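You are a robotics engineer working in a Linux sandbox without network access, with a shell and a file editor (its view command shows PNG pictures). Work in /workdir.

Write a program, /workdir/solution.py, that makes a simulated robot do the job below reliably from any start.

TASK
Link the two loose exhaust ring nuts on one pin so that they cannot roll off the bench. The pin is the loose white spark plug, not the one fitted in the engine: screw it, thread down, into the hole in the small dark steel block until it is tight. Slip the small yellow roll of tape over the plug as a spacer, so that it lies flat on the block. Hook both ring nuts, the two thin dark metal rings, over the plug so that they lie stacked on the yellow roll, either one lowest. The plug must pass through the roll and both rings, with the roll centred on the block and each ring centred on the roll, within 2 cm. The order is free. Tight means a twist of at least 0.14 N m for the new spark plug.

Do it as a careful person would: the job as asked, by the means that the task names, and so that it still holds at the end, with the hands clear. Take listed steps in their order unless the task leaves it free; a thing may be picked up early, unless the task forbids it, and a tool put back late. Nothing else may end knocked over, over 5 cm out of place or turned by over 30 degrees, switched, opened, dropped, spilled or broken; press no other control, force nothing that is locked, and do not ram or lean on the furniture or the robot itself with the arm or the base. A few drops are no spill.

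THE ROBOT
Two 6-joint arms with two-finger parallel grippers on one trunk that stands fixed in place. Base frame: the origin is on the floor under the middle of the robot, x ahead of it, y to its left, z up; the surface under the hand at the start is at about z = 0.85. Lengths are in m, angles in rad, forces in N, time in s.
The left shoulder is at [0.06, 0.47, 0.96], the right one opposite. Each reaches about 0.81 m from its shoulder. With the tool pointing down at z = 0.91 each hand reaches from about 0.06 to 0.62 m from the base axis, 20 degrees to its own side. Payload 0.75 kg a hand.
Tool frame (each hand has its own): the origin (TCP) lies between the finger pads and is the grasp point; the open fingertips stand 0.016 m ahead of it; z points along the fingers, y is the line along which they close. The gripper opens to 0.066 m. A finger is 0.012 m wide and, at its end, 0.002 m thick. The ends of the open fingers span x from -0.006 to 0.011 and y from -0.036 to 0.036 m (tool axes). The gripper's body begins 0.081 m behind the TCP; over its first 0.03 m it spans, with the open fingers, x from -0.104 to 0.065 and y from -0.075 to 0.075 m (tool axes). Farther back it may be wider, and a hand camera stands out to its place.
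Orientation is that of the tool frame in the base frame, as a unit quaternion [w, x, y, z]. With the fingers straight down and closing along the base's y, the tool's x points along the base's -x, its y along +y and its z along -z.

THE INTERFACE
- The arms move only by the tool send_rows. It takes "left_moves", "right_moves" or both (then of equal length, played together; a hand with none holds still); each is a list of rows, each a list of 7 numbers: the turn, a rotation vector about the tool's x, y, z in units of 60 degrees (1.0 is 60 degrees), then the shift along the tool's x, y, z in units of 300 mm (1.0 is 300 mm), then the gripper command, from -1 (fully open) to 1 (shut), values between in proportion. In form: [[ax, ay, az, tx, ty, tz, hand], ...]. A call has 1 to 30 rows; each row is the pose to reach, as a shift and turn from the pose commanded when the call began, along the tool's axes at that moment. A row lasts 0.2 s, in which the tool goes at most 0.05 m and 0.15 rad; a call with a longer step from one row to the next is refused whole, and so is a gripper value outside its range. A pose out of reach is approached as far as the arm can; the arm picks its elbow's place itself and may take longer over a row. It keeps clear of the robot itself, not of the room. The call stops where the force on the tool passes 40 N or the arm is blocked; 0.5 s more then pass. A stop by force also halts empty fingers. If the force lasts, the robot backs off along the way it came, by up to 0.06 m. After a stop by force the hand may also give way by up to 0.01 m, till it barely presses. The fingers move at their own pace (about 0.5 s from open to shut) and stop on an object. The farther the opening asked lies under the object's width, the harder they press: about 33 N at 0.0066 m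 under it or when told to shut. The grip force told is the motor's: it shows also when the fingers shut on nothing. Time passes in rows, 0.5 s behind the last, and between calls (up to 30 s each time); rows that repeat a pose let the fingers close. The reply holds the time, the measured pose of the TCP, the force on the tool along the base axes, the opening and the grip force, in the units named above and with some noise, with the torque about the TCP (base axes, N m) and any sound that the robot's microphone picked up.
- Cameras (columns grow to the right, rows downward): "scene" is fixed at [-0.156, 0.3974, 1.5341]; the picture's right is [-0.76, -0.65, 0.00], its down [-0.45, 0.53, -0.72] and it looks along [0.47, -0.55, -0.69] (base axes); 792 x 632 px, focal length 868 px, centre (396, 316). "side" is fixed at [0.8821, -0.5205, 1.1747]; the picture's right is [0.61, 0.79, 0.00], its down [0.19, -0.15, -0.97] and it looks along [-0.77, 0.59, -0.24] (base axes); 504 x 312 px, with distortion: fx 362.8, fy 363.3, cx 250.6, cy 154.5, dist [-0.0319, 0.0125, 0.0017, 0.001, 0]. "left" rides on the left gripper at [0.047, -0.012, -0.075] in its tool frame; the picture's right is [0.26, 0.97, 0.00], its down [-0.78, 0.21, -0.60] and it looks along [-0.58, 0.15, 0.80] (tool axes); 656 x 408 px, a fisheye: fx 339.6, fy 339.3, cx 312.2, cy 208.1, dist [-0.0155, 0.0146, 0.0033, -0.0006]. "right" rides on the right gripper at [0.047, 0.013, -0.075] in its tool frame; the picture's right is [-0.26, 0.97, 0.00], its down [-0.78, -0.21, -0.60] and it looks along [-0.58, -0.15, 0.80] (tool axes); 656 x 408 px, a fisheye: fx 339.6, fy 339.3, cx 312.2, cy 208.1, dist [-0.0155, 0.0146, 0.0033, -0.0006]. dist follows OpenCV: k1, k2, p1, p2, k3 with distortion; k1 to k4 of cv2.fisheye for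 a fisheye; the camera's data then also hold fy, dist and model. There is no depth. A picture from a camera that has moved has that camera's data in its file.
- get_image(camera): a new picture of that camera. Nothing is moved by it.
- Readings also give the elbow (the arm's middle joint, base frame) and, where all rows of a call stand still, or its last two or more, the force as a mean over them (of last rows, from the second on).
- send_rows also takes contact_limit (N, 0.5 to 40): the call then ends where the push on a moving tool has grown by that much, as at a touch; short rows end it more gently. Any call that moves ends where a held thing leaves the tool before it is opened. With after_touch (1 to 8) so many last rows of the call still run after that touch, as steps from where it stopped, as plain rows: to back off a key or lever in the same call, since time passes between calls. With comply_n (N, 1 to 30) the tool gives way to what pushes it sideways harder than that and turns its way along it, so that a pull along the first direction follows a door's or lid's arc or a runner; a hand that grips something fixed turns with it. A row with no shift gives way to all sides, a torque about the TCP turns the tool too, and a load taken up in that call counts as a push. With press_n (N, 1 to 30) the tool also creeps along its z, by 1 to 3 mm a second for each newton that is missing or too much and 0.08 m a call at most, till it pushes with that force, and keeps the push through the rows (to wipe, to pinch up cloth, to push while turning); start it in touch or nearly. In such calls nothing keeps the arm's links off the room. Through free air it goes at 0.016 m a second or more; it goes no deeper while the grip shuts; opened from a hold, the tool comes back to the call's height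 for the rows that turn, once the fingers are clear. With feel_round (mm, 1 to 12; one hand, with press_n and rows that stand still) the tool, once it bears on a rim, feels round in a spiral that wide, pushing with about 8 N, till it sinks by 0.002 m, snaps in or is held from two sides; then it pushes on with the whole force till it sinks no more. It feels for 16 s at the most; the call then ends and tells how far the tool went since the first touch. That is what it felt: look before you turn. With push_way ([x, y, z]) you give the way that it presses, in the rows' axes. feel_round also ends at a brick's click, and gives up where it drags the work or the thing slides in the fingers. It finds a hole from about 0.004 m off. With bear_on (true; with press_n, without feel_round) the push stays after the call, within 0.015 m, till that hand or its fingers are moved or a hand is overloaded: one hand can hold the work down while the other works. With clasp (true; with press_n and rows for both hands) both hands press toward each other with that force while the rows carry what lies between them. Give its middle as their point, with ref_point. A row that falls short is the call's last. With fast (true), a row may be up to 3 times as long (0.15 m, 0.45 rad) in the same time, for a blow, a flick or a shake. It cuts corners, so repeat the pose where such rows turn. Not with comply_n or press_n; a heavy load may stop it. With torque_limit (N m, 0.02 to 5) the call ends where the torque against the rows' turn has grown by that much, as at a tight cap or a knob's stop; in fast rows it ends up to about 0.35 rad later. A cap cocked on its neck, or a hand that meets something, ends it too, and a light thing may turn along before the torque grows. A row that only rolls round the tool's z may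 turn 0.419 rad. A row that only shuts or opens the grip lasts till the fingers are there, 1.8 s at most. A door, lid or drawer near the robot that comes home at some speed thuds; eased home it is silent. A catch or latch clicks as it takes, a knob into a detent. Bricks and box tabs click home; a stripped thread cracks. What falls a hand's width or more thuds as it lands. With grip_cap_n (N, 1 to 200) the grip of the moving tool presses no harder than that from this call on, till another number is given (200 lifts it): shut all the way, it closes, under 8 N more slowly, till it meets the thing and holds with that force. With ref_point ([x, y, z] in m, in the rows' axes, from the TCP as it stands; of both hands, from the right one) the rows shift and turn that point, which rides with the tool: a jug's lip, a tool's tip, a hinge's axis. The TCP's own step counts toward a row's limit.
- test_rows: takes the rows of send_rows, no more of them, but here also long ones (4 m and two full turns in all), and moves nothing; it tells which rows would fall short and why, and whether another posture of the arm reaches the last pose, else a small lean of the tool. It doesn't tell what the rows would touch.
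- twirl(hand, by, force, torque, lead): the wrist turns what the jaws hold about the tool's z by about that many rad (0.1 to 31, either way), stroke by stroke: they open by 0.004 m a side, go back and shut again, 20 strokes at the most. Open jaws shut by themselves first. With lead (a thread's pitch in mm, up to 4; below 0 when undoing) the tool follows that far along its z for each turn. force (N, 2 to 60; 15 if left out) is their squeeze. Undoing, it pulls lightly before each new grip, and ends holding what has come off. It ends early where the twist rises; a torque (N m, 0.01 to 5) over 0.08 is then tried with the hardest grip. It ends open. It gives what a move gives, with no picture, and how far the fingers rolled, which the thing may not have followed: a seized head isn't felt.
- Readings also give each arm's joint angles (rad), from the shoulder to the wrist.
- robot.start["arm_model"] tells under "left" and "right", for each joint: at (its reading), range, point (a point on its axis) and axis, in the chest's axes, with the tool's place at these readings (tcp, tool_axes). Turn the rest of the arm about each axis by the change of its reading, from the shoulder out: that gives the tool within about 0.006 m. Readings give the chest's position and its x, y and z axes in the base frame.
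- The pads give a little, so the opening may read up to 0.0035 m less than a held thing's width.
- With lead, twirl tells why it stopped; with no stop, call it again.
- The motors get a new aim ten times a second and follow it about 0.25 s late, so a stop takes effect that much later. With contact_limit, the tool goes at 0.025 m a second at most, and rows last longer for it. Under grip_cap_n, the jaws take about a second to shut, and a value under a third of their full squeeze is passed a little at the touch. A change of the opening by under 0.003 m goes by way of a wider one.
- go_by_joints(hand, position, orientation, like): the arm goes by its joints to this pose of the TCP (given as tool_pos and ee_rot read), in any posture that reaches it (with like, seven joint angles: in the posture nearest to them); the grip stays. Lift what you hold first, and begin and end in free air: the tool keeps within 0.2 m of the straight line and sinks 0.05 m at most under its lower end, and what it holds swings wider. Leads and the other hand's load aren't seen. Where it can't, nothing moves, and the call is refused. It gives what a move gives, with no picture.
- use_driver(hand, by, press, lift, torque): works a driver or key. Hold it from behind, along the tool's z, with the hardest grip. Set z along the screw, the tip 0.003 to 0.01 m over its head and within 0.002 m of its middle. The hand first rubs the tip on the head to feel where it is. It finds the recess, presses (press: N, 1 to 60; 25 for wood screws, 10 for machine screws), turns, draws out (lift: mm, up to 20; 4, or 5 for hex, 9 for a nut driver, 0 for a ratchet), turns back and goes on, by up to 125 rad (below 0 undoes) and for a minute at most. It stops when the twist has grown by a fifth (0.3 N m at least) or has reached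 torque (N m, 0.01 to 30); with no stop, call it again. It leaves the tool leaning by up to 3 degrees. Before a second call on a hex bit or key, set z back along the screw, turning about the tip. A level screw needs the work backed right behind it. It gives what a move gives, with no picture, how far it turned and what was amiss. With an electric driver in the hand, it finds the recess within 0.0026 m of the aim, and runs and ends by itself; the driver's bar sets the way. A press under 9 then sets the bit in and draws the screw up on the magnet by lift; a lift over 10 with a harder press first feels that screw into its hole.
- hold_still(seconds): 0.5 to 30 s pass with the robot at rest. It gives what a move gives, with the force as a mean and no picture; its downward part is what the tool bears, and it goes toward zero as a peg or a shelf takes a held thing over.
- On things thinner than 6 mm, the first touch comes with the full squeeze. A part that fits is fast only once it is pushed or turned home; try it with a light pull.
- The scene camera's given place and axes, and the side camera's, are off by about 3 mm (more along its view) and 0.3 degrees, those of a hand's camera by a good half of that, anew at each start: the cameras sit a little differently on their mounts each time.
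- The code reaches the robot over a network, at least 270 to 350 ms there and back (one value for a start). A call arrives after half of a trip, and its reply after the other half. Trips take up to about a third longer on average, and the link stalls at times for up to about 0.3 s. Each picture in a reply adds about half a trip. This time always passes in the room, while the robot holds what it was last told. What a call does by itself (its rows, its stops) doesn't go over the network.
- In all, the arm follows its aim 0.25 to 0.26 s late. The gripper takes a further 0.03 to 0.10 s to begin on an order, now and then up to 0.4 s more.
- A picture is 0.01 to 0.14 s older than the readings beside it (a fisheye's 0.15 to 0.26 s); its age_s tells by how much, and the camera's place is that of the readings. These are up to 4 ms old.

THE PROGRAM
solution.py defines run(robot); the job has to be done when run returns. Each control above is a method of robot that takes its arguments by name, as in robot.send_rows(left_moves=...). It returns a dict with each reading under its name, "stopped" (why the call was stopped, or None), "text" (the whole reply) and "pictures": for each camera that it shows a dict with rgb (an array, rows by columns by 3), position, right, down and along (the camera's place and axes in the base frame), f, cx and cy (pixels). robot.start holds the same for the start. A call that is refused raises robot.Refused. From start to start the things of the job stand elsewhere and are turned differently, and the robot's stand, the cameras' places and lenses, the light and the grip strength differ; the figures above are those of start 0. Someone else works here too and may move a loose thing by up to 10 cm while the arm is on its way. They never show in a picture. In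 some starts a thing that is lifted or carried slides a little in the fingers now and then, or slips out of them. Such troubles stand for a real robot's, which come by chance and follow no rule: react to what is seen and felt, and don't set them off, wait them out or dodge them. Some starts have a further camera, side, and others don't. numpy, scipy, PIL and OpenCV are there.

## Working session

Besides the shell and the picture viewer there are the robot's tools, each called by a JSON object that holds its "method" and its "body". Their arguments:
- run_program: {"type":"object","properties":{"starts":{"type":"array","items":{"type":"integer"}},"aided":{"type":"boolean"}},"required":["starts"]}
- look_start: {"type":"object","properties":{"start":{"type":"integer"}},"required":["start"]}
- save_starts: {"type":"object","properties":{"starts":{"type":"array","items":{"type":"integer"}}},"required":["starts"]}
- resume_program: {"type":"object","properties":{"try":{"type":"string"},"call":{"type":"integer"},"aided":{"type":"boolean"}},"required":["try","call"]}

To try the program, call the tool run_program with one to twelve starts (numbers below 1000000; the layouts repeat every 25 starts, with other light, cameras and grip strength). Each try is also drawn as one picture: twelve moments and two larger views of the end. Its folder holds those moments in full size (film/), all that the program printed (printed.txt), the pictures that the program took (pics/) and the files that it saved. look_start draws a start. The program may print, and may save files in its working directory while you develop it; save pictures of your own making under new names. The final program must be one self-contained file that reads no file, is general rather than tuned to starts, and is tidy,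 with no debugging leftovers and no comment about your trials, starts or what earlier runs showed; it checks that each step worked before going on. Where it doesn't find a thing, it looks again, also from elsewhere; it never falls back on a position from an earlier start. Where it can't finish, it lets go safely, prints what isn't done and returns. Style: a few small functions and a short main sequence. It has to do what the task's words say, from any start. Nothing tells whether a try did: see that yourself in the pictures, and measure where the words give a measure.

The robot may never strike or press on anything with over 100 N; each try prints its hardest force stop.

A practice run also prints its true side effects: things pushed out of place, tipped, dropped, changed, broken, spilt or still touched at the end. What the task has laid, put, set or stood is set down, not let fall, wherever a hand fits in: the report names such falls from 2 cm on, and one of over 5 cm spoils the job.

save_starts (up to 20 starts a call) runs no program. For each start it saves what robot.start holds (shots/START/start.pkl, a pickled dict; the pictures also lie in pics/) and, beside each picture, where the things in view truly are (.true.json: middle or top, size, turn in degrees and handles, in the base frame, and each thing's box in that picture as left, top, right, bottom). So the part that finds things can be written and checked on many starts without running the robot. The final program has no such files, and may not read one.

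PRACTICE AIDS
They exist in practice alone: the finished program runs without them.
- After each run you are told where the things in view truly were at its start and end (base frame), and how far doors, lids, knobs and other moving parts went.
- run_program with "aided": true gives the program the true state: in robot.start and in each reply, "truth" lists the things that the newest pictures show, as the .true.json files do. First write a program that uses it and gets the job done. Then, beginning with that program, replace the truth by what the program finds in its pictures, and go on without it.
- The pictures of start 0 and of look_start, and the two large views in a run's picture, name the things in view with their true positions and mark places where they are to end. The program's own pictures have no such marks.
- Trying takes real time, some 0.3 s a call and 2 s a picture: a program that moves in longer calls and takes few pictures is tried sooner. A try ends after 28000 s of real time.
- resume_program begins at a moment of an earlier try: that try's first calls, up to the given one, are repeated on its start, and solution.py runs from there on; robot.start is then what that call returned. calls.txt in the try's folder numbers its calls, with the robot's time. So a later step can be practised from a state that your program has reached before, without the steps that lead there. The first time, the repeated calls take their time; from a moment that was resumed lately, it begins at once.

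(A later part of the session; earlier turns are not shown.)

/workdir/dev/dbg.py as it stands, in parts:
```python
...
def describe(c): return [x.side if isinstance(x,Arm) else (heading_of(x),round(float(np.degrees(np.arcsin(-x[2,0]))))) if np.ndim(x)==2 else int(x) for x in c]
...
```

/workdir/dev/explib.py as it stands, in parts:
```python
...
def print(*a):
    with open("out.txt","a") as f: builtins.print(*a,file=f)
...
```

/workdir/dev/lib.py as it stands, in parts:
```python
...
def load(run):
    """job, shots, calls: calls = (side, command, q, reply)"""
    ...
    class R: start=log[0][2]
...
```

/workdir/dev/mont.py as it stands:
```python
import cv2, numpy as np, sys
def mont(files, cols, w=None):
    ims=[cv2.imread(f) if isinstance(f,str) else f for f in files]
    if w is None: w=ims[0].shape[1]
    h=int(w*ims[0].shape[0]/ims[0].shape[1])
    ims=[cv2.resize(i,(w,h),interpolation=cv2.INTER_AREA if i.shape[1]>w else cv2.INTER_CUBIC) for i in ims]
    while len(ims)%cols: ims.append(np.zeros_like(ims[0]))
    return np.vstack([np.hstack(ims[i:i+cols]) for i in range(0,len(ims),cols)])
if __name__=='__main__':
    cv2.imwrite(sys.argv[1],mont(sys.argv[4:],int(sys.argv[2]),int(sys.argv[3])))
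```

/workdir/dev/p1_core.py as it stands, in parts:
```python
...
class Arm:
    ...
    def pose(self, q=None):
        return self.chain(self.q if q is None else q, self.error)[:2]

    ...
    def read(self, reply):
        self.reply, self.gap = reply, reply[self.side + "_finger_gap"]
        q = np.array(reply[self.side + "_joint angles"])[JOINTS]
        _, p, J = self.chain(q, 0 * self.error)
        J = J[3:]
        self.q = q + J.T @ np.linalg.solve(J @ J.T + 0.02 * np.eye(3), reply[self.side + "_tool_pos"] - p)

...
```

{"method": "run_program", "body": {"starts": [71,69,57,51,74,55], "aided": true}}

```text
start 71: the program ran to its end; ended at 2041 s after 845 calls; force stops 0; side effects: none; picture: runs/021_start71/film.png
truly, at the start (base frame, m): spark plug stand middle [0.423, 0.024, 0.861], turned -110.0 degrees; insulating tape middle [0.659, -0.111, 0.86], turned -110.0 degrees; exhaust ring nut middle [0.402, 0.121, 0.855], turned -9.0 degrees; exhaust ring nut middle [0.416, 0.19, 0.855], turned 142.0 degrees; new spark plug middle [0.44, -0.1, 0.887], turned -90.0 degrees; drive sprocket middle [0.439, 0.307, 0.929], turned to 0.0 degrees (shut 0.0, open 360.0); air box cover middle [0.497, 0.338, 1.079], turned -91.0 degrees; black air filter middle [0.496, 0.337, 1.068], turned -91.0 degrees; oil filler cap middle [0.556, 0.278, 1.029], turned -90.0 degrees; gear lever middle [0.416, 0.325, 0.865], turned to -0.0 degrees (shut 0.0, open 24.0); sale page middle [0.524, -0.215, 0.85], its own corners [[0.376, -0.068, 0.85], [0.372, -0.357, 0.854], [0.671, -0.363, 0.85], [0.676, -0.073, 0.85]], 100% lying open; yellow-edged page middle [0.507, 0.239, 0.85], its own corners [[0.39, 0.391, 0.85], [0.374, 0.101, 0.85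], [0.623, 0.087, 0.85], [0.64, 0.377, 0.85]], 100% lying open; flywheel middle [0.441, 0.419, 0.924], turned to 0.4 degrees (shut 0.0, open 360.0); moped engine middle [0.525, 0.37, 0.953], turned -90.0 degrees; advert page middle [0.487, 0.34, 0.85], its own corners [[0.346, 0.458, 0.85], [0.339, 0.233, 0.853], [0.628, 0.223, 0.85], [0.636, 0.447, 0.85]], 100% lying open
truly, at the end (base frame, m): spark plug stand middle [0.411, 0.033, 0.861], turned -121.0 degrees; insulating tape middle [0.466, 0.04, 0.873], turned -38.0 degrees; exhaust ring nut middle [0.402, 0.121, 0.855], turned -9.0 degrees; exhaust ring nut middle [0.416, 0.19, 0.855], turned 142.0 degrees; air box cover middle [0.497, 0.338, 1.079], turned -91.0 degrees; black air filter middle [0.496, 0.337, 1.068], turned -91.0 degrees; drive sprocket middle [0.439, 0.307, 0.929], turned to 0.0 degrees (shut 0.0, open 360.0); gear lever middle [0.416, 0.325, 0.865], turned to -0.0 degrees (shut 0.0, open 24.0); oil filler cap middle [0.556, 0.278, 1.029], turned -90.0 degrees; moped engine middle [0.525, 0.37, 0.953], turned -90.0 degrees
truly, parts that move: drive sprocket turns from 0 (shut) to 360 (open) degrees: 0 at the start, 0 to 0 on the way, 0 at the end; gear lever turns from 0 (shut) to 24 (open) degrees: -0 at the start, -0 to -0 on the way, -0 at the end; flywheel turns from 0 (shut) to 360 (open) degrees: 0.4 at the start, 0.4 to 0.4 on the way, 0.4 at the end; brake arm turns from 0 (shut) to 25 (open) degrees: -0 at the start, -0 to -0 on the way, -0 at the end; right red clip turns from 0 (shut) to 80 (open) degrees: -0 at the start, -0 to -0 on the way, -0 at the end; left red clip turns from 0 (shut) to 80 (open) degrees: -0 at the start, -0 to -0 on the way, -0 at the end; yellow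 latch turns from 0 (shut) to 80 (open) degrees: -0 at the start, -0 to -0 on the way, -0 at the end; tool box lid turns from 0 (shut) to 100 (open) degrees: -0 at the start, -0 to -0 on the way, -0 at the end
Setback: the tape does not lie on the stack
Setback: the tape does not lie on the stack
Setback: the tape does not lie on the stack
Setback: the tape does not lie on the stack
Setback: the tape does not lie on the stack
Setback: the tape does not lie on the stack
Setback: the tape does not lie on the stack
Setback: the tape does not lie on the stack
Setback: the tape does not lie on the stack
Setback: the tape does not lie on the stack
Not done: the tape is not on the block; the rings are not both on the tape

start 69: the program ran to its end; ended at 903 s after 397 calls; force stops 0; side effects: none; picture: runs/021_start69/film.png
truly, at the start (base frame, m): spark plug stand middle [0.442, -0.034, 0.861], turned -11.0 degrees; insulating tape middle [0.62, -0.18, 0.86], turned -21.0 degrees; exhaust ring nut middle [0.378, 0.097, 0.855], turned 167.0 degrees; exhaust ring nut middle [0.366, 0.14, 0.855], turned 142.0 degrees; new spark plug middle [0.39, -0.15, 0.887], turned -90.0 degrees; air box cover middle [0.447, 0.288, 1.079], turned -91.0 degrees; black air filter middle [0.446, 0.287, 1.068], turned -91.0 degrees; drive sprocket middle [0.389, 0.257, 0.929], turned to 0.0 degrees (shut 0.0, open 360.0); oil filler cap middle [0.506, 0.228, 1.029], turned -90.0 degrees; gear lever middle [0.366, 0.275, 0.865], turned to -0.0 degrees (shut 0.0, open 24.0); yellow-edged page middle [0.457, 0.189, 0.85], its own corners [[0.34, 0.341, 0.85], [0.324, 0.052, 0.85], [0.573, 0.037, 0.85], [0.59, 0.327, 0.85]], 100% lying open; flywheel middle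 [0.391, 0.369, 0.924], turned to 0.4 degrees (shut 0.0, open 360.0); moped engine middle [0.475, 0.32, 0.953], turned -90.0 degrees; sale page middle [0.474, -0.265, 0.85], its own corners [[0.326, -0.118, 0.85], [0.322, -0.407, 0.854], [0.621, -0.413, 0.85], [0.626, -0.123, 0.85]], 100% lying open; advert page middle [0.437, 0.29, 0.85], its own corners [[0.296, 0.408, 0.85], [0.289, 0.183, 0.853], [0.578, 0.173, 0.85], [0.586, 0.397, 0.85]], 100% lying open; black saddle middle [0.657, 0.055, 0.986], turned -90.0 degrees
truly, at the end (base frame, m): spark plug stand middle [0.436, -0.038, 0.861], turned -97.0 degrees; insulating tape middle [0.436, -0.038, 0.881], turned -4.0 degrees; exhaust ring nut middle [0.437, -0.035, 0.895], turned 155.0 degrees; exhaust ring nut middle [0.437, -0.038, 0.904], turned 139.0 degrees; air box cover middle [0.447, 0.288, 1.079], turned -91.0 degrees; black air filter middle [0.446, 0.287, 1.068], turned -91.0 degrees; flywheel middle [0.391, 0.369, 0.924], turned to 0.4 degrees (shut 0.0, open 360.0); drive sprocket middle [0.389, 0.257, 0.929], turned to 0.0 degrees (shut 0.0, open 360.0); gear lever middle [0.366, 0.275, 0.865], turned to -0.0 degrees (shut 0.0, open 24.0); moped engine middle [0.475, 0.32, 0.953], turned -90.0 degrees; oil filler cap middle [0.506, 0.228, 1.029], turned -90.0 degrees; sale page middle [0.473, -0.266, 0.85], its own corners [[0.325, -0.119, 0.85], [0.322, -0.409, 0.854], [0.622, -0.412, 0.85], [0.625, -0.122, 0.85]], 100% lying open; advert page middle [0.437, 0.29, 0.85], its own corners [[0.296, 0.408, 0.85], [0.289, 0.183, 0.853], [0.578, 0.173, 0.85], [0.586, 0.397, 0.85]], 100% lying open; rusty footrest bar middle [0.432, 0.527, 0.859], turned -90.0 degrees
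truly, parts that move: drive sprocket turns from 0 (shut) to 360 (open) degrees: 0 at the start, 0 to 0 on the way, 0 at the end; gear lever turns from 0 (shut) to 24 (open) degrees: -0 at the start, -0 to -0 on the way, -0 at the end; flywheel turns from 0 (shut) to 360 (open) degrees: 0.4 at the start, 0.4 to 0.4 on the way, 0.4 at the end; left red clip turns from 0 (shut) to 80 (open) degrees: -0 at the start, -0 to -0 on the way, -0 at the end; right red clip turns from 0 (shut) to 80 (open) degrees: -0 at the start, -0 to -0 on the way, -0 at the end; yellow latch turns from 0 (shut) to 80 (open) degrees: -0 at the start, -0 to -0 on the way, -0 at the end; tool box lid turns from 0 (shut) to 100 (open) degrees: -0 at the start, -0 to -0 on the way, -0 at the end; clear organiser cover turns from 0 (shut) to 85 (open) degrees: -0 at the start, -0 to -0 on the way, -0 at the end
Setback: the plug has not found the hole
Done.

start 57: the simulator could not run this start; take another

start 51: the program ran to its end; ended at 435 s after 199 calls; force stops 10, the hardest at 56 N; side effects: engine was pushed out of place; page advert was pushed out of place; air box/cap came off; air box/cap is still touched; picture: runs/021_start51/film.png
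truly, at the start (base frame, m): spark plug stand middle [0.302, 0.045, 0.861], turned 17.0 degrees; insulating tape middle [0.453, -0.11, 0.86], turned 93.0 degrees; exhaust ring nut middle [0.328, 0.197, 0.855], turned 167.0 degrees; exhaust ring nut middle [0.316, 0.24, 0.855], turned 142.0 degrees; new spark plug middle [0.34, -0.05, 0.887], turned -90.0 degrees; air box cover middle [0.397, 0.388, 1.079], turned -91.0 degrees; black air filter middle [0.396, 0.387, 1.068], turned -91.0 degrees; oil filler cap middle [0.456, 0.328, 1.029], turned -90.0 degrees; drive sprocket middle [0.339, 0.357, 0.929], turned to 0.0 degrees (shut 0.0, open 360.0); sale page middle [0.424, -0.165, 0.85], its own corners [[0.276, -0.018, 0.85], [0.272, -0.307, 0.854], [0.571, -0.313, 0.85], [0.576, -0.023, 0.85]], 100% lying open; yellow-edged page middle [0.407, 0.289, 0.85], its own corners [[0.29, 0.441, 0.85], [0.274, 0.152, 0.85], [0.523, 0.137, 0.85], [0.54, 0.427, 0.85]], 100% lying open; gear lever middle [0.316, 0.375, 0.865], turned to -0.0 degrees (shut 0.0, open 24.0); moped engine middle [0.425, 0.42, 0.953], turned -90.0 degrees; flywheel middle [0.341, 0.469, 0.924], turned to 0.4 degrees (shut 0.0, open 360.0); advert page middle [0.387, 0.39, 0.85], its own corners [[0.246, 0.508, 0.85], [0.239, 0.283, 0.853], [0.528, 0.273, 0.85], [0.536, 0.497, 0.85]], 100% lying open; black saddle middle [0.607, 0.155, 0.986], turned -90.0 degrees
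truly, at the end (base frame, m): spark plug stand middle [0.307, 0.047, 0.861], turned -121.0 degrees; insulating tape middle [0.453, -0.11, 0.86], turned 93.0 degrees; exhaust ring nut middle [0.321, 0.193, 0.855], turned -174.0 degrees; exhaust ring nut middle [0.294, 0.228, 0.855], turned 161.0 degrees; oil filler cap middle [0.313, 0.312, 1.029], turned -105.0 degrees; moped engine middle [0.309, 0.408, 0.953], turned -105.0 degrees; black air filter middle [0.258, 0.389, 1.075], turned -107.0 degrees; air box cover middle [0.25, 0.386, 1.078], turned -104.0 degrees; advert page middle [0.324, 0.39, 0.846], its own corners [[0.181, 0.498, 0.822], [0.187, 0.273, 0.827], [0.473, 0.283, 0.85], [0.465, 0.508, 0.85]], 100% lying open; drive sprocket middle [0.21, 0.371, 0.928], turned to 0.2 degrees (shut 0.0, open 360.0); yellow-edged page middle [0.36, 0.308, 0.85], its own corners [[0.201, 0.413, 0.847], [0.279, 0.134, 0.85], [0.52, 0.202, 0.85], [0.441, 0.481, 0.851]], 100% lying open; flywheel middle [0.242, 0.478, 0.922], turned to 3.3 degrees (shut 0.0, open 360.0); gear lever middle [0.193, 0.394, 0.864], turned to -0.0 degrees (shut 0.0, open 24.0); front wheel middle [0.622, 0.494, 1.029], turned -90.0 degrees; headline page middle [0.462, 0.594, 0.85], its own corners [[0.3, 0.765, 0.852], [0.258, 0.478, 0.852], [0.624, 0.424, 0.85], [0.666, 0.711, 0.854]], 100% lying open; black saddle middle [0.611, 0.155, 0.986], turned -90.0 degrees
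truly, parts that move: drive sprocket turns from 0 (shut) to 360 (open) degrees: 0 at the start, 0 to 0.2 on the way, 0.2 at the end; gear lever turns from 0 (shut) to 24 (open) degrees: -0 at the start, -0 to -0 on the way, -0 at the end; flywheel turns from 0 (shut) to 360 (open) degrees: 0.4 at the start, 0.3 to 3.3 on the way, 3.3 at the end; brake arm turns from 0 (shut) to 25 (open) degrees: -0 at the start, -0 to -0 on the way, -0 at the end; yellow latch turns from 0 (shut) to 80 (open) degrees: -0 at the start, -0 to -0 on the way, -0 at the end; left red clip turns from 0 (shut) to 80 (open) degrees: -0 at the start, -0 to -0 on the way, -0 at the end; right red clip turns from 0 (shut) to 80 (open) degrees: -0 at the start, -0 to -0 on the way, -0 at the end
Setback: the hand is held up
Setback: stopped in row 9 (left hand): the force on the tool passed its limit at 56 N (the readings are from after the stop); the commanded pose is now the measured one
Setback: stopped in row 2 (left hand): the force on the tool passed its limit at 53 N (the readings are from after the stop); the commanded pose is now the measured one
Setback: stopped in row 3 (left hand): the force on the tool passed its limit at 48 N (the readings are from after the stop); the commanded pose is now the measured one
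Setback: stopped in row 3 (left hand): the force on the tool passed its limit at 49 N (the readings are from after the stop); the commanded pose is now the measured one
Setback: stopped in row 2 (left hand): the force on the tool passed its limit at 46 N (the readings are from after the stop); the commanded pose is now the measured one
Setback: stopped in row 2 (left hand): the force on the tool passed its limit at 46 N (the readings are from after the stop); the commanded pose is now the measured one
Setback: stopped in row 3 (left hand): the force on the tool passed its limit at 40 N (the readings are from after the stop); the commanded pose is now the measured one
Setback: stopped in row 3 (left hand): the force on the tool passed its limit at 48 N (the readings are from after the stop); the commanded pose is now the measured one
Setback: stopped in row 3 (left hand): the force on the tool passed its limit at 49 N (the readings are from after the stop); the commanded pose is now the measured one
The hands may not be clear: stopped in row 3 (left hand): the force on the tool passed its limit at 44 N (the readings are from after the stop); the commanded pose is now the measured one
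Not done: the plug is not tight in the block; the tape is not on the block; the rings are not both on the tape

start 74: the program ran to its end; ended at 872 s after 393 calls; force stops 0; side effects: none; picture: runs/021_start74/film.png
truly, at the start (base frame, m): spark plug stand middle [0.436, -0.062, 0.861], turned -143.0 degrees; insulating tape middle [0.614, -0.242, 0.86], turned 167.0 degrees; exhaust ring nut middle [0.395, 0.069, 0.855], turned -160.0 degrees; exhaust ring nut middle [0.416, 0.14, 0.855], turned 142.0 degrees; drive sprocket middle [0.439, 0.257, 0.929], turned to 0.0 degrees (shut 0.0, open 360.0); new spark plug middle [0.44, -0.15, 0.887], turned -90.0 degrees; black air filter middle [0.496, 0.287, 1.068], turned -91.0 degrees; air box cover middle [0.497, 0.288, 1.079], turned -91.0 degrees; oil filler cap middle [0.556, 0.228, 1.029], turned -90.0 degrees; gear lever middle [0.416, 0.275, 0.865], turned to -0.0 degrees (shut 0.0, open 24.0); yellow-edged page middle [0.507, 0.189, 0.85], its own corners [[0.39, 0.341, 0.85], [0.374, 0.052, 0.85], [0.623, 0.037, 0.85], [0.64, 0.327, 0.85]], 100% lying open; flywheel middle [0.441, 0.369, 0.924], turned to 0.4 degrees (shut 0.0, open 360.0); advert page middle [0.487, 0.29, 0.85], its own corners [[0.346, 0.408, 0.85], [0.339, 0.183, 0.853], [0.628, 0.173, 0.85], [0.636, 0.397, 0.85]], 100% lying open; moped engine middle [0.525, 0.32, 0.953], turned -90.0 degrees; sale page middle [0.524, -0.265, 0.85], its own corners [[0.376, -0.118, 0.85], [0.372, -0.407, 0.854], [0.671, -0.413, 0.85], [0.676, -0.123, 0.85]], 100% lying open; black saddle middle [0.715, 0.055, 0.986], turned -91.0 degrees
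truly, at the end (base frame, m): spark plug stand middle [0.432, -0.065, 0.861], turned -147.0 degrees; insulating tape middle [0.433, -0.064, 0.881], turned -148.0 degrees; exhaust ring nut middle [0.432, -0.065, 0.895], turned -148.0 degrees; exhaust ring nut middle [0.435, -0.064, 0.904], turned 52.0 degrees; air box cover middle [0.497, 0.288, 1.079], turned -91.0 degrees; flywheel middle [0.441, 0.369, 0.924], turned to 0.4 degrees (shut 0.0, open 360.0); drive sprocket middle [0.439, 0.257, 0.929], turned to 0.0 degrees (shut 0.0, open 360.0); gear lever middle [0.416, 0.275, 0.865], turned to -0.0 degrees (shut 0.0, open 24.0); moped engine middle [0.525, 0.32, 0.953], turned -90.0 degrees; oil filler cap middle [0.556, 0.228, 1.029], turned -90.0 degrees
truly, parts that move: drive sprocket turns from 0 (shut) to 360 (open) degrees: 0 at the start, 0 to 0 on the way, 0 at the end; gear lever turns from 0 (shut) to 24 (open) degrees: -0 at the start, -0 to -0 on the way, -0 at the end; flywheel turns from 0 (shut) to 360 (open) degrees: 0.4 at the start, 0.4 to 0.4 on the way, 0.4 at the end; brake arm turns from 0 (shut) to 25 (open) degrees: -0 at the start, -0 to -0 on the way, -0 at the end; left red clip turns from 0 (shut) to 80 (open) degrees: -0 at the start, -0 to -0 on the way, -0 at the end; yellow latch turns from 0 (shut) to 80 (open) degrees: -0 at the start, -0 to -0 on the way, -0 at the end; right red clip turns from 0 (shut) to 80 (open) degrees: -0 at the start, -0 to -0 on the way, -0 at the end; tool box lid turns from 0 (shut) to 100 (open) degrees: -0 at the start, -0 to -0 on the way, -0 at the end
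Setback: the plug has not found the hole
Done.

start 55: the program ran to its end; ended at 633 s after 296 calls; force stops 0; side effects: none; picture: runs/021_start55/film.png
truly, at the start (base frame, m): spark plug stand middle [0.292, -0.032, 0.861], turned -164.0 degrees; insulating tape middle [0.434, -0.145, 0.86], turned -42.0 degrees; exhaust ring nut middle [0.28, 0.069, 0.854], turned -23.0 degrees; exhaust ring nut middle [0.316, 0.14, 0.855], turned 142.0 degrees; new spark plug middle [0.34, -0.15, 0.887], turned -90.0 degrees; drive sprocket middle [0.339, 0.257, 0.929], turned to 0.0 degrees (shut 0.0, open 360.0); oil filler cap middle [0.456, 0.228, 1.029], turned -90.0 degrees; black air filter middle [0.396, 0.287, 1.068], turned -91.0 degrees; air box cover middle [0.397, 0.288, 1.079], turned -91.0 degrees; sale page middle [0.424, -0.265, 0.85], its own corners [[0.276, -0.118, 0.85], [0.272, -0.407, 0.854], [0.571, -0.413, 0.85], [0.576, -0.123, 0.85]], 100% lying open; yellow-edged page middle [0.407, 0.189, 0.85], its own corners [[0.29, 0.341, 0.85], [0.274, 0.052, 0.85], [0.523, 0.037, 0.85], [0.54, 0.327, 0.85]], 100% lying open; gear lever middle [0.316, 0.275, 0.865], turned to -0.0 degrees (shut 0.0, open 24.0); moped engine middle [0.425, 0.32, 0.953], turned -90.0 degrees; advert page middle [0.387, 0.29, 0.85], its own corners [[0.246, 0.408, 0.85], [0.239, 0.183, 0.853], [0.528, 0.173, 0.85], [0.536, 0.397, 0.85]], 100% lying open; flywheel middle [0.341, 0.369, 0.924], turned to 0.4 degrees (shut 0.0, open 360.0); black saddle middle [0.611, 0.055, 0.986], turned -91.0 degrees
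truly, at the end (base frame, m): spark plug stand middle [0.289, -0.034, 0.861], turned -166.0 degrees; insulating tape middle [0.288, -0.034, 0.881], turned -21.0 degrees; exhaust ring nut middle [0.288, -0.032, 0.895], turned -48.0 degrees; exhaust ring nut middle [0.291, -0.034, 0.904], turned 147.0 degrees; air box cover middle [0.397, 0.288, 1.079], turned -91.0 degrees; black air filter middle [0.396, 0.287, 1.068], turned -91.0 degrees; flywheel middle [0.341, 0.369, 0.924], turned to 0.4 degrees (shut 0.0, open 360.0); drive sprocket middle [0.339, 0.257, 0.929], turned to 0.0 degrees (shut 0.0, open 360.0); gear lever middle [0.316, 0.275, 0.865], turned to -0.0 degrees (shut 0.0, open 24.0); moped engine middle [0.425, 0.32, 0.953], turned -90.0 degrees; oil filler cap middle [0.456, 0.228, 1.029], turned -90.0 degrees; sale page middle [0.424, -0.265, 0.85], its own corners [[0.276, -0.117, 0.85], [0.272, -0.407, 0.854], [0.571, -0.412, 0.85], [0.576, -0.122, 0.85]], 100% lying open; advert page middle [0.387, 0.29, 0.85], its own corners [[0.246, 0.408, 0.85], [0.239, 0.183, 0.853], [0.528, 0.173, 0.85], [0.536, 0.397, 0.85]], 100% lying open; rusty footrest bar middle [0.382, 0.527, 0.859], turned -90.0 degrees; brake arm middle [0.562, 0.344, 1.033], turned to -0.0 degrees (shut 0.0, open 25.0); yellow-edged page middle [0.407, 0.189, 0.85], its own corners [[0.29, 0.341, 0.85], [0.274, 0.052, 0.85], [0.523, 0.037, 0.85], [0.54, 0.327, 0.85]], 100% lying open
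truly, parts that move: drive sprocket turns from 0 (shut) to 360 (open) degrees: 0 at the start, 0 to 0 on the way, 0 at the end; gear lever turns from 0 (shut) to 24 (open) degrees: -0 at the start, -0 to -0 on the way, -0 at the end; flywheel turns from 0 (shut) to 360 (open) degrees: 0.4 at the start, 0.4 to 0.4 on the way, 0.4 at the end; brake arm turns from 0 (shut) to 25 (open) degrees: -0 at the start, -0 to -0 on the way, -0 at the end; right red clip turns from 0 (shut) to 80 (open) degrees: -0 at the start, -0 to -0 on the way, -0 at the end; left red clip turns from 0 (shut) to 80 (open) degrees: -0 at the start, -0 to -0 on the way, -0 at the end; yellow latch turns from 0 (shut) to 80 (open) degrees: -0 at the start, -0 to -0 on the way, -0 at the end; clear organiser cover turns from 0 (shut) to 85 (open) degrees: -0 at the start, -0 to -0 on the way, -0 at the end
Done.
```

```bash
cd /workdir/runs; f(){ grep -v -E "stroke|pivot" $1/out.txt | sed 's/array(//g; s/np.float64//g; s/  */ /g' | cut -c1-190; }; f 021_start51 | head -40; grep -c stroke 021_start51/out.txt; grep -E "stroke|pivot" 021_start51/out.txt | tail -12 | cut -c1-150; echo; f 021_start71 | head -50
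```

```text
calibrated 0.40684688737804164 cross 92
 search block [([0.2998, 0.0446, 0.85 ]), [0., 0.]), (0.93))]
 search tape [([ 0.4509, -0.1113, 0.85 ]), [0., 0.]), (0.75))]
 search ring [([0.3159, 0.2389, 0.85 ]), [0., 0.]), (0.83))]
 search ring [([0.3274, 0.1948, 0.85 ]), [0., 0.]), (0.81))]
 search plug [([ 0.3383, -0.0504, 0.85 ]), [0., 0.]), (0.54)), ([ 0.2716, -0.0162, 0.872 ]), [0., 0.]), (0.17))]
 choice take the plug cost 0.7 ['right', (56, 20), 20]
 confirm plug [-0.2 1.3 0. ] 0.54 far [-0. 1. 0.] 0.54 
 gripped t 120.8 miss [ 1. 0.8 -0.9] [ 0. -0.2 -0.4] gap 0.0215
 choice bring the plug to the block cost 0.3 [(65, 20)]
 hold [[ 1.3, 0.9, -0. ]), [ 0., -0., -0.]), (0.23)] [[5.6, 0.9, 4.6]), [-0., 1., 0.]), (0.49)] 0.0215
 confirm block [-0.3 0.1 0. ] 0.73 far [-0. 0. 0.] 0.73 
 pressed [1.38 2.31 2.39] 0 [1.3, 3.0, 12.2]
 over hole [ 0.4 -0.22 2.14]
 truth [('stand', [0.302, 0.045, 0.861], 17.0, 0), ('plug', [0.303, 0.047, 0.909], -75.0, 1)]
 pressed [0.29 0.86 2. ] 0 [0.8, 0.6, 13.0]
 pressed [0.84 0.38 1.81] 0.003 [2.6, 2.6, 4.1]
 pressed [-0.16 -1.24 -0.94] 0.005 [8.0, 14.8, 8.4]
 truth [('stand', [0.303, 0.046, 0.861], 18.0, 0), ('plug', [0.303, 0.046, 0.907], -55.0, 0)]
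 choice turn the plug cost 0.5 ['left', (-1, 0), (-121, 0)]
 choice look at the block cost 0.3 [(-41, 10), (-101, 10)]
 confirm plug [2.2 1.2 0. ] 0.58 far [2. 1. 0.] 0.58 
 choice turn the plug cost 0.5 [(0, 0), (-120, 0)]
SETBACK the hand is held up
 travel left bow 3 risk inf
SETBACK stopped in row 9 (left hand): the force on the tool passed its limit at 56 N (the readings are from after the stop); the commanded pose is now the measured one
 travel left bow 4 risk 145.1
SETBACK stopped in row 2 (left hand): the force on the tool passed its limit at 53 N (the readings are from after the stop); the commanded pose is now the measured one
 travel left bow 4 risk 139.4
SETBACK stopped in row 3 (left hand): the force on the tool passed its limit at 48 N (the readings are from after the stop); the commanded pose is now the measured one
 travel left bow 4 risk 131.1
SETBACK stopped in row 3 (left hand): the force on the tool passed its limit at 49 N (the readings are from after the stop); the commanded pose is now the measured one
 travel left bow 4 risk 128.9
SETBACK stopped in row 2 (left hand): the force on the tool passed its limit at 46 N (the readings are from after the stop); the commanded pose is now the measured one
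 travel left bow 4 risk 125.7
SETBACK stopped in row 2 (left hand): the force on the tool passed its limit at 46 N (the readings are from after the stop); the commanded pose is now the measured one
 travel left bow 4 risk 123.1
SETBACK stopped in row 3 (left hand): the force on the tool passed its limit at 40 N (the readings are from after the stop); the commanded pose is now the measured one
 travel left bow 4 risk 51.1
SETBACK stopped in row 3 (left hand): the force on the tool passed its limit at 48 N (the readings are from after the stop); the commanded pose is now the measured one
19
   stroke t 335.1 z 7.1 -0.12 0.0189 [-0.1  0.5 -1. ] [-1.8, -0.3, 21.4]
   pivot [0.4 0.1] [0.3034 0.0472] [([0.306, 0.047, 0.861], -121.0)]
   stroke t 347.0 z 6.7 -0.09 0.0189 [-1.1  0.9 -3.6] [0.0, -5.6, 20.6]
   pivot [0.5 0.1] [0.3036 0.0472] [([0.306, 0.047, 0.861], -121.0)]
   stroke t 357.5 z 6.3 -0.09 0.0189 [ 0.4  0.1 -1.2] [0.5, -8.4, 24.4]
   pivot [-0.1  0.5] [0.3038 0.0473] [([0.307, 0.047, 0.861], -121.0)]
   stroke t 371.7 z 5.8 -0.06 0.0189 [-1.3  0.7 -0.3] [-4.1, 2.7, 15.2]
   pivot [-0.3  1.1] [0.3038 0.0475] [([0.306, 0.048, 0.861], -121.0)]
   stroke t 388.4 z 5.4 -0.13 0.0189 [-0.5  0.1 -0.6] [-0.2, -8.0, 25.5]
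   pivot [ 0.4 -0.4] [0.3036 0.0481] [([0.307, 0.047, 0.861], -121.0)]
   stroke t 401.4 z 5.0 -0.06 0.0189 [ 1.3 -0.7 -1.1] [2.8, -12.5, 12.5]
   pivot [-0.1  0.4] [0.3039 0.0479] [([0.307, 0.047, 0.861], -121.0)]

calibrated 0.4395566550651719 cross 7
 search block [([0.4257, 0.0235, 0.85 ]), [0., 0.]), (0.88))]
 search tape [([ 0.6617, -0.1124, 0.85 ]), [0., 0.]), (0.67))]
 search ring [([0.4212, 0.1886, 0.85 ]), [0., 0.]), (0.87))]
 search ring [([0.4063, 0.1198, 0.85 ]), [0., 0.]), (0.82))]
 search plug [([ 0.4423, -0.0999, 0.85 ]), [0., 0.]), (0.57)), ([0.4391, 0.0381, 0.872 ]), [0., 0.]), (0.19))]
 choice take the plug cost 4.4 ['left', (-56, 38), 38]
 confirm plug [ 0.2 -1.3 0. ] 0.48 far [ 0. -1. 0.] 0.48 
 gripped t 123.3 miss [-0.2 -0.2 -0.3] [-0.2 0.2 0.4] gap 0.0215
 choice bring the plug to the block cost 1.2 [(-51, 38)]
 hold [[-0.1, 0.7, -0.5]), [ 1., -1., -1.]), (0.59)] [[-1. , 1. , 0.2]), [ 0., -2., -0.]), (0.59)] 0.0215
 confirm block [-0.3 0.2 0. ] 0.48 far [ 74. -76. 0.] 0.51 
 pressed [ 0.29 -1.46 0.63] 0 [3.1, -6.2, 12.3]
 over hole [0.32 0.23 3.36]
 truth [('stand', [0.423, 0.024, 0.861], -110.0, 0), ('plug', [0.423, 0.025, 0.912], -85.0, 1)]
 pressed [ 0.06 0.12 -1.17] 0 [-3.7, 1.7, 9.0]
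 truth [('stand', [0.423, 0.025, 0.861], -110.0, 0), ('plug', [0.423, 0.025, 0.907], -88.0, 0)]
 choice turn the plug cost 4.7 ['left', (-11, 20), (-71, 20)]
 choice look at the block cost 1.7 [(-81, 20), (-141, 20)]
 confirm plug [ 1.3 -0.3 0. ] 0.62 far [ 1. -0. 0.] 0.62 
 choice turn the plug cost 4.7 [(-11, 20), (-71, 20)]
 travel left bow 3 risk 8.5
 truth [('stand', [0.417, 0.029, 0.861], -119.0, 0), ('plug', [0.417, 0.029, 0.894], -97.0, 0)]
 choice look at the block cost 1.7 [(-81, 20), (-141, 20)]
 confirm plug [-0.3 2.3 0. ] 0.62 far [-0. 2. 0.] 0.62 
 seat 1.3
 choice take the tape cost 9.9 ['right', (21, 45), 45]
 confirm tape [2.1 0.5 0. ] 0.60 far [2. 0. 0.] 0.60 
 gripped t 669.8 miss [-0.2 0.4 0.7] [ 0.1 -0. -0.3] gap 0.0597
 choice look at the block cost 12.3 [(144, 45), (114, 45)]
 confirm plug [11.7 6. 0. ] 0.35 far [49. 11. 0.] 0.47 MOVED
 choice look at the block cost 13.4 [(131, 45), (101, 45)]
 confirm plug [0.3 2.4 0. ] 0.45 far [31. -0. 0.] 0.46 
 hold [[ 0.7, 0.4, -1.1]), [ 0., -0., -0.]), (0.52)] [[ 0.7, 0.4, -1.2]), [ 0., -0., -0.]), (0.52)] 0.0597
 choice bring the tape to the block cost 7.5 [(91, 45)]
 hold [[ 0.2, 0.1, -0.4]), [-0., 0., 0.]), (0.52)] [[ 0.9, 0.1, -1.4]), [-0., 0., 0.]), (0.52)] 0.0597
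 truth [('tape', [0.468, 0.041, 0.95], -40.0, 0)]
 truth [('tape', [0.465, 0.041, 0.882], -40.0, 0)]
 choice look at the block cost 13.6 [(131, 45), (101, 45)]
 confirm plug [0. 6. 0.] 0.46 far [30. 3. 0.] 0.46 
 stacked [-6.5 -0.4 -0.3] 0.19 next level 0.19
SETBACK the tape does not lie on the stack
 travel left bow 4 risk 23.4
 travel left bow 5 risk 23.7
 travel left bow 2 risk 33.7
 travel left bow 4 risk 34.0
 travel right bow 4 risk 36.6
 travel right bow 4 risk 43.9
 travel right bow 4 risk 42.4
 travel right bow 4 risk 38.8
```

View /workdir/runs/021_start51/film.png

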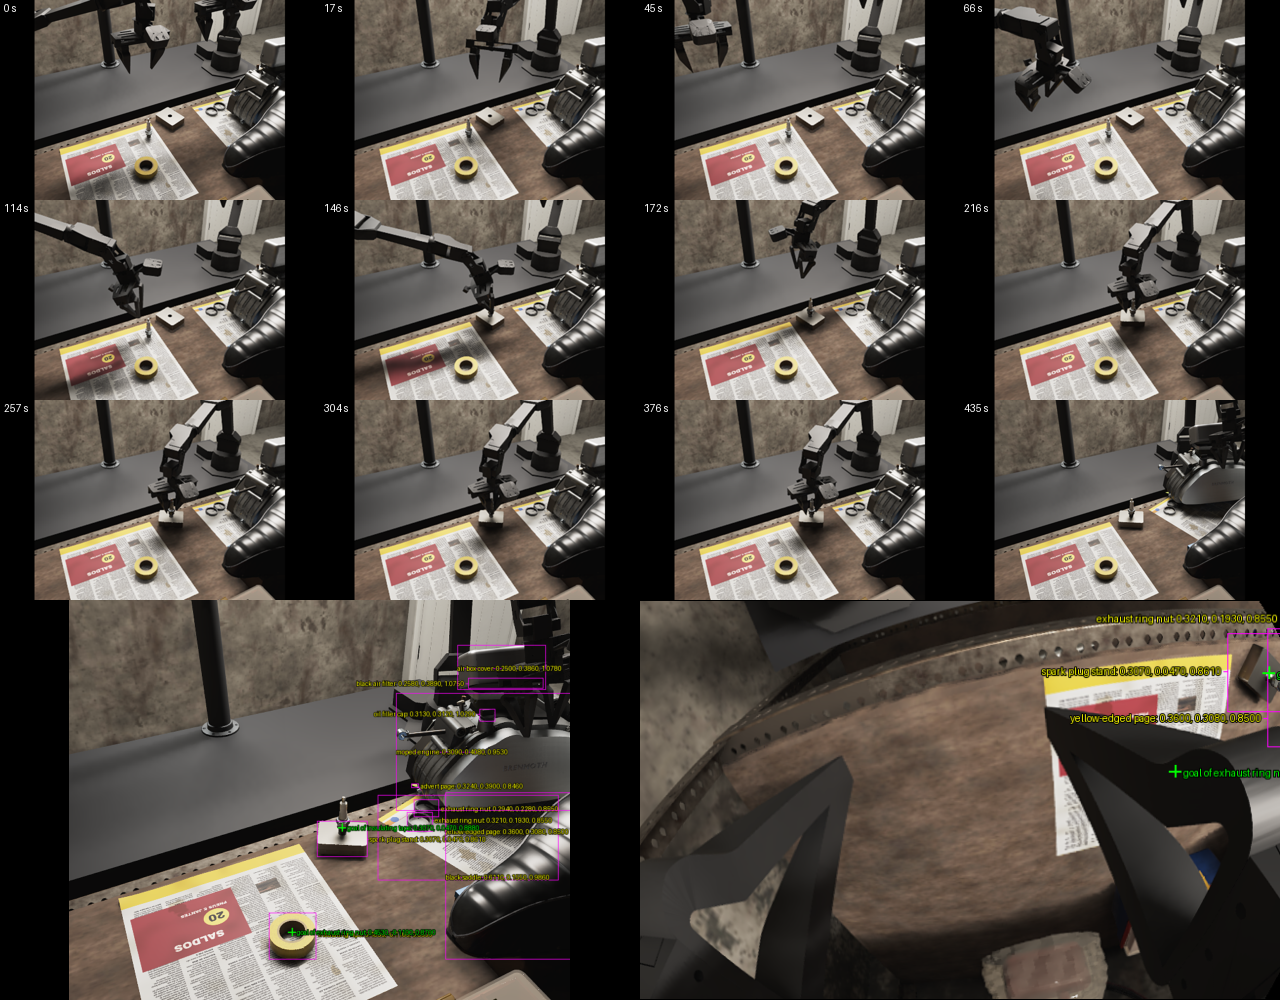

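```bash
cd /workdir/dev; grep -E "stroke|pivot" ../runs/021_start51/out.txt | head -8 | cut -c1-150; cat > an63.py <<'E'
exec(open('lib.py').read())
run=sys.argv[1]; t0,t1=float(sys.argv[2]),float(sys.argv[3])
job,shots,calls=load(run); np.set_printoptions(precision=3)
for side,cmd,q,ta,o in calls:
    if t0<=o['t']<=t1:
        a=job.arms[side=='right']; R,p=a.pose(q); Rc,pc=a.pose(cmd)
        T={t['name']:t for t in o.get('truth',[])}; b=T.get('spark plug stand'); g=T.get('new spark plug')
        print(o['t'],side[0],'tip',np.round((p+0.012*R[:,2])*1e3,1),describe([R])[0],'cmd-q',np.round((cmd-q)*1e3).astype(int),'gap',o[side+'_finger_gap'],'F',o[side+'_wrist_force'],b and (b['centre'][:2],b['yaw']),g and (g['centre'][2],g['yaw']), np.round(q,2) if len(sys.argv)>4 else '')
E
python3 an63.py 021_start51 190 235;  python3 an63.py 021_start51 388 420 q
```

```text
   stroke t 189.6 z 12.5 -0.34 0.0211 [-1.3  2.  -6.4] [-3.5, 4.2, 11.6]
   pivot [-1.5  1. ] [0.3016 0.0448] [([0.302, 0.048, 0.861], 104.0)]
   stroke t 200.2 z 12.1 -0.34 0.0192 [-1.5  2.1 -6.6] [-6.6, 8.2, 10.6]
   pivot [-0.9  1.9] [0.3008 0.0452] [([0.303, 0.047, 0.861], -179.0)]
   stroke t 210.8 z 11.7 -0.46 0.0178 [ 0.6  1.6 -3. ] [7.5, -12.2, 20.9]
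   pivot [0.1 1.4] [0.3004 0.0462] [([0.3, 0.056, 0.861], -116.0)]
   stroke t 221.2 z 11.3 -0.06 0.0189 [ 1.4  0.1 -0.6] [-4.6, 4.9, 15.6]
   pivot [2.2 1.5] [0.3005 0.0469] [([0.306, 0.048, 0.861], -122.0)]
193.3 l tip [300.5  44.8 895.2] (-3, -1) cmd-q [  5 -27  -6  -6   0  44] gap 0.034 F [1.8, -2.9, -5.6] ([0.302, 0.048], 104.0) (0.907, 36.0) 
194.6 l tip [301.4  46.2 895.4] (0, 0) cmd-q [  6 -14  -1  -4   5  50] gap 0.034 F [3.4, -4.9, -1.3] ([0.302, 0.048], 104.0) (0.907, 36.0) 
196.1 l tip [301.6  46.5 895.5] (0, 0) cmd-q [  4 -14  -1   0   1  42] gap 0.0215 F [5.0, -7.4, 0.6] ([0.302, 0.046], 104.0) (0.907, 36.0) 
200.2 l tip [299.7  48.8 888.9] (116, 1) cmd-q [  4  26  11  -5  -1 117] gap 0.0192 F [-6.6, 8.2, 10.6] ([0.303, 0.047], -179.0) (0.907, 113.0) 
203.8 l tip [301.3  46.7 895.1] (-3, 0) cmd-q [ 12 -27  -6 -13  -2  95] gap 0.034 F [4.1, -5.7, -5.7] ([0.303, 0.047], -179.0) (0.907, 113.0) 
205.0 l tip [300.9  46.2 895.1] (0, 0) cmd-q [ 13 -14  -1 -14   3 104] gap 0.034 F [6.8, -11.8, 0.6] ([0.303, 0.047], -179.0) (0.907, 113.0) 
206.5 l tip [300.8  46.5 895.1] (-1, 0) cmd-q [ 12 -14  -1 -12   1 103] gap 0.0196 F [10.1, -16.9, 3.3] ([0.303, 0.046], -179.0) (0.907, 113.0) 
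210.8 l tip [301.3  48.3 892.1] (116, 0) cmd-q [  8  32  12  -4   3 169] gap 0.0178 F [7.5, -12.2, 20.9] ([0.3, 0.056], -116.0) (0.907, 176.0) 
214.3 l tip [297.4  47.9 894.8] (-3, -1) cmd-q [ 13 -23 -13 -24   1 141] gap 0.034 F [-0.3, -2.0, -6.4] ([0.305, 0.054], -119.0) (0.907, 139.0) 
215.5 l tip [301.6  48.  895.1] (-1, 0) cmd-q [ 15   7 -19 -24   0 151] gap 0.0344 F [-4.6, 8.1, 0.2] ([0.305, 0.054], -119.0) (0.907, 136.0) 
217.0 l tip [302.1  47.9 895.3] (-1, 0) cmd-q [ 14  -7 -11 -22   3 148] gap 0.0192 F [-5.1, 7.8, 0.1] ([0.306, 0.048], -122.0) (0.907, 124.0) 
221.2 l tip [303.3  48.1 894.7] (117, 0) cmd-q [ 12  41   7 -17   8 195] gap 0.0189 F [-4.6, 4.9, 15.6] ([0.306, 0.048], -122.0) (0.907, -122.0) 
224.7 l tip [304.1  47.  896.7] (-2, 0) cmd-q [ 18   5  -8 -23   0 179] gap 0.034 F [-6.7, 12.1, -0.8] ([0.306, 0.048], -122.0) (0.907, -122.0) 
226.0 l tip [302.9  49.6 892.2] (-1, 0) cmd-q [ 24 -21  -3 -30  -2 201] gap 0.034 F [11.0, -17.8, 0.2] ([0.306, 0.048], -122.0) (0.907, -122.0) 
227.3 l tip [301.3  48.5 892.5] (0, 0) cmd-q [ 24  -8 -21 -29   9 199] gap 0.034 F [-4.3, 8.6, -5.8] ([0.306, 0.048], -122.0) (0.907, -122.0) 
228.7 l tip [301.3  48.1 893. ] (0, 0) cmd-q [ 21  -8 -14 -26   6 196] gap 0.0189 F [-2.4, 4.7, 0.0] ([0.306, 0.048], -122.0) (0.907, -122.0) 
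232.8 l tip [303.5  47.2 892.2] (117, 0) cmd-q [ 20  38   6 -18  11 247] gap 0.0189 F [3.7, -4.7, 16.9] ([0.306, 0.048], -122.0) (0.907, -4.0) 
388.4 l tip [304.   47.9 890.8] (116, 0) cmd-q [ 53  89 -67 -73  78 928] gap 0.0189 F [-0.2, -8.0, 25.5] ([0.307, 0.047], -121.0) (0.907, 116.0) [ 1.05  0.52  1.35 -0.01  1.26  3.06]
391.9 l tip [305.8  48.4 891.2] (-4, 0) cmd-q [  72   46  -69 -110   52  940] gap 0.034 F [-3.6, 5.0, 1.4] ([0.307, 0.047], -121.0) (0.907, 115.0) [1.03 0.53 1.33 0.03 1.28 0.94]
393.2 l tip [303.5  49.3 888.9] (-1, -1) cmd-q [  86   17  -51 -133   30  969] gap 0.034 F [8.4, -13.8, 0.5] ([0.307, 0.047], -121.0) (0.907, 115.0) [1.02 0.53 1.34 0.05 1.28 0.98]
394.5 l tip [303.4  48.9 883.3] (0, -1) cmd-q [  95   18  -71 -157   53  977] gap 0.034 F [12.1, -18.5, -0.3] ([0.307, 0.047], -121.0) (0.907, 115.0) [1.02 0.52 1.37 0.05 1.24 0.99]
395.8 l tip [303.7  47.7 886.2] (0, 0) cmd-q [  96   42 -111 -160   96  969] gap 0.034 F [11.4, -19.2, -0.2] ([0.307, 0.047], -121.0) (0.907, 115.0) [1.03 0.51 1.38 0.03 1.23 1.01]
397.3 l tip [302.7  47.9 887.3] (0, 0) cmd-q [  93   33 -105 -160   89  966] gap 0.0192 F [0.7, -2.3, -2.1] ([0.306, 0.047], -121.0) (0.907, 117.0) [1.03 0.51 1.38 0.03 1.23 1.01]
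401.4 l tip [304.5  47.4 886.2] (115, -2) cmd-q [  72   88 -105 -105  128 1014] gap 0.0189 F [2.8, -12.5, 12.5] ([0.307, 0.047], -121.0) (0.907, -125.0) [ 1.05  0.5   1.4  -0.02  1.2   3.06]
404.9 l tip [305.   47.8 902. ] (-4, 2) cmd-q [  87   78 -121 -140  103 1016] gap 0.034 F [-8.8, 17.5, -3.6] ([0.307, 0.047], -121.0) (0.907, -127.0) [1.04 0.49 1.36 0.01 1.26 0.95]
406.3 l tip [303.7  48.5 890.6] (0, 2) cmd-q [  75   88 -130 -109  111  999] gap 0.034 F [-3.2, 8.3, 0.2] ([0.307, 0.047], -121.0) (0.907, -127.0) [ 1.05  0.51  1.36 -0.    1.26  1.02]
407.6 l tip [302.6  49.6 885.9] (-1, 1) cmd-q [  61   74 -114  -78   82  978] gap 0.034 F [-11.0, 16.9, -2.5] ([0.307, 0.047], -121.0) (0.907, -127.0) [ 1.05  0.54  1.33 -0.    1.29  1.01]
409.0 l tip [301.7  47.5 895.1] (-1, -2) cmd-q [  68   33  -52 -104    9  998] gap 0.034 F [-11.2, 15.8, -3.5] ([0.307, 0.047], -121.0) (0.907, -127.0) [1.03 0.54 1.3  0.05 1.33 0.98]
410.3 l tip [301.3  46.6 880.3] (0, -2) cmd-q [  84   18  -55 -151   17 1031] gap 0.034 F [8.5, -15.2, 1.2] ([0.307, 0.047], -121.0) (0.907, -127.0) [1.02 0.54 1.35 0.07 1.26 0.97]
411.6 l tip [304.3  44.2 885.8] (0, -1) cmd-q [  96   18  -75 -189   51 1051] gap 0.034 F [9.0, -13.9, -2.7] ([0.307, 0.047], -121.0) (0.907, -127.0) [1.02 0.52 1.36 0.07 1.24 0.98]
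413.0 l tip [308.6  45.3 883.9] (0, 1) cmd-q [  99   39 -104 -182  113 1045] gap 0.034 F [11.4, -17.1, -1.6] ([0.307, 0.047], -121.0) (0.907, -127.0) [1.03 0.52 1.38 0.02 1.2  1.  ]
414.4 l tip [308.4  45.6 885.8] (0, 2) cmd-q [  96   36 -100 -178  109 1041] gap 0.0488 F [11.3, -17.9, -0.2] ([0.307, 0.047], -121.0) (0.907, -127.0) [1.03 0.51 1.38 0.02 1.2  1.01]
416.5 l tip [318.3  47.6 954.4] (2, 1) cmd-q [ 122   14  -76 -192   94 1038] gap 0.0488 F [-1.7, 2.3, -8.5] ([0.307, 0.047], -121.0) (0.907, -127.0) [1.01 0.47 1.22 0.04 1.41 1.  ]
419.6 l tip [ 503.5  304.8 1137.4] (6, 3) cmd-q [  585 -1248  1441  -177  -110  1413] gap 0.0659 F [-12.0, 3.4, -5.9] ([0.307, 0.047], -121.0) None [0.35 0.64 0.27 0.01 2.19 0.41]
```

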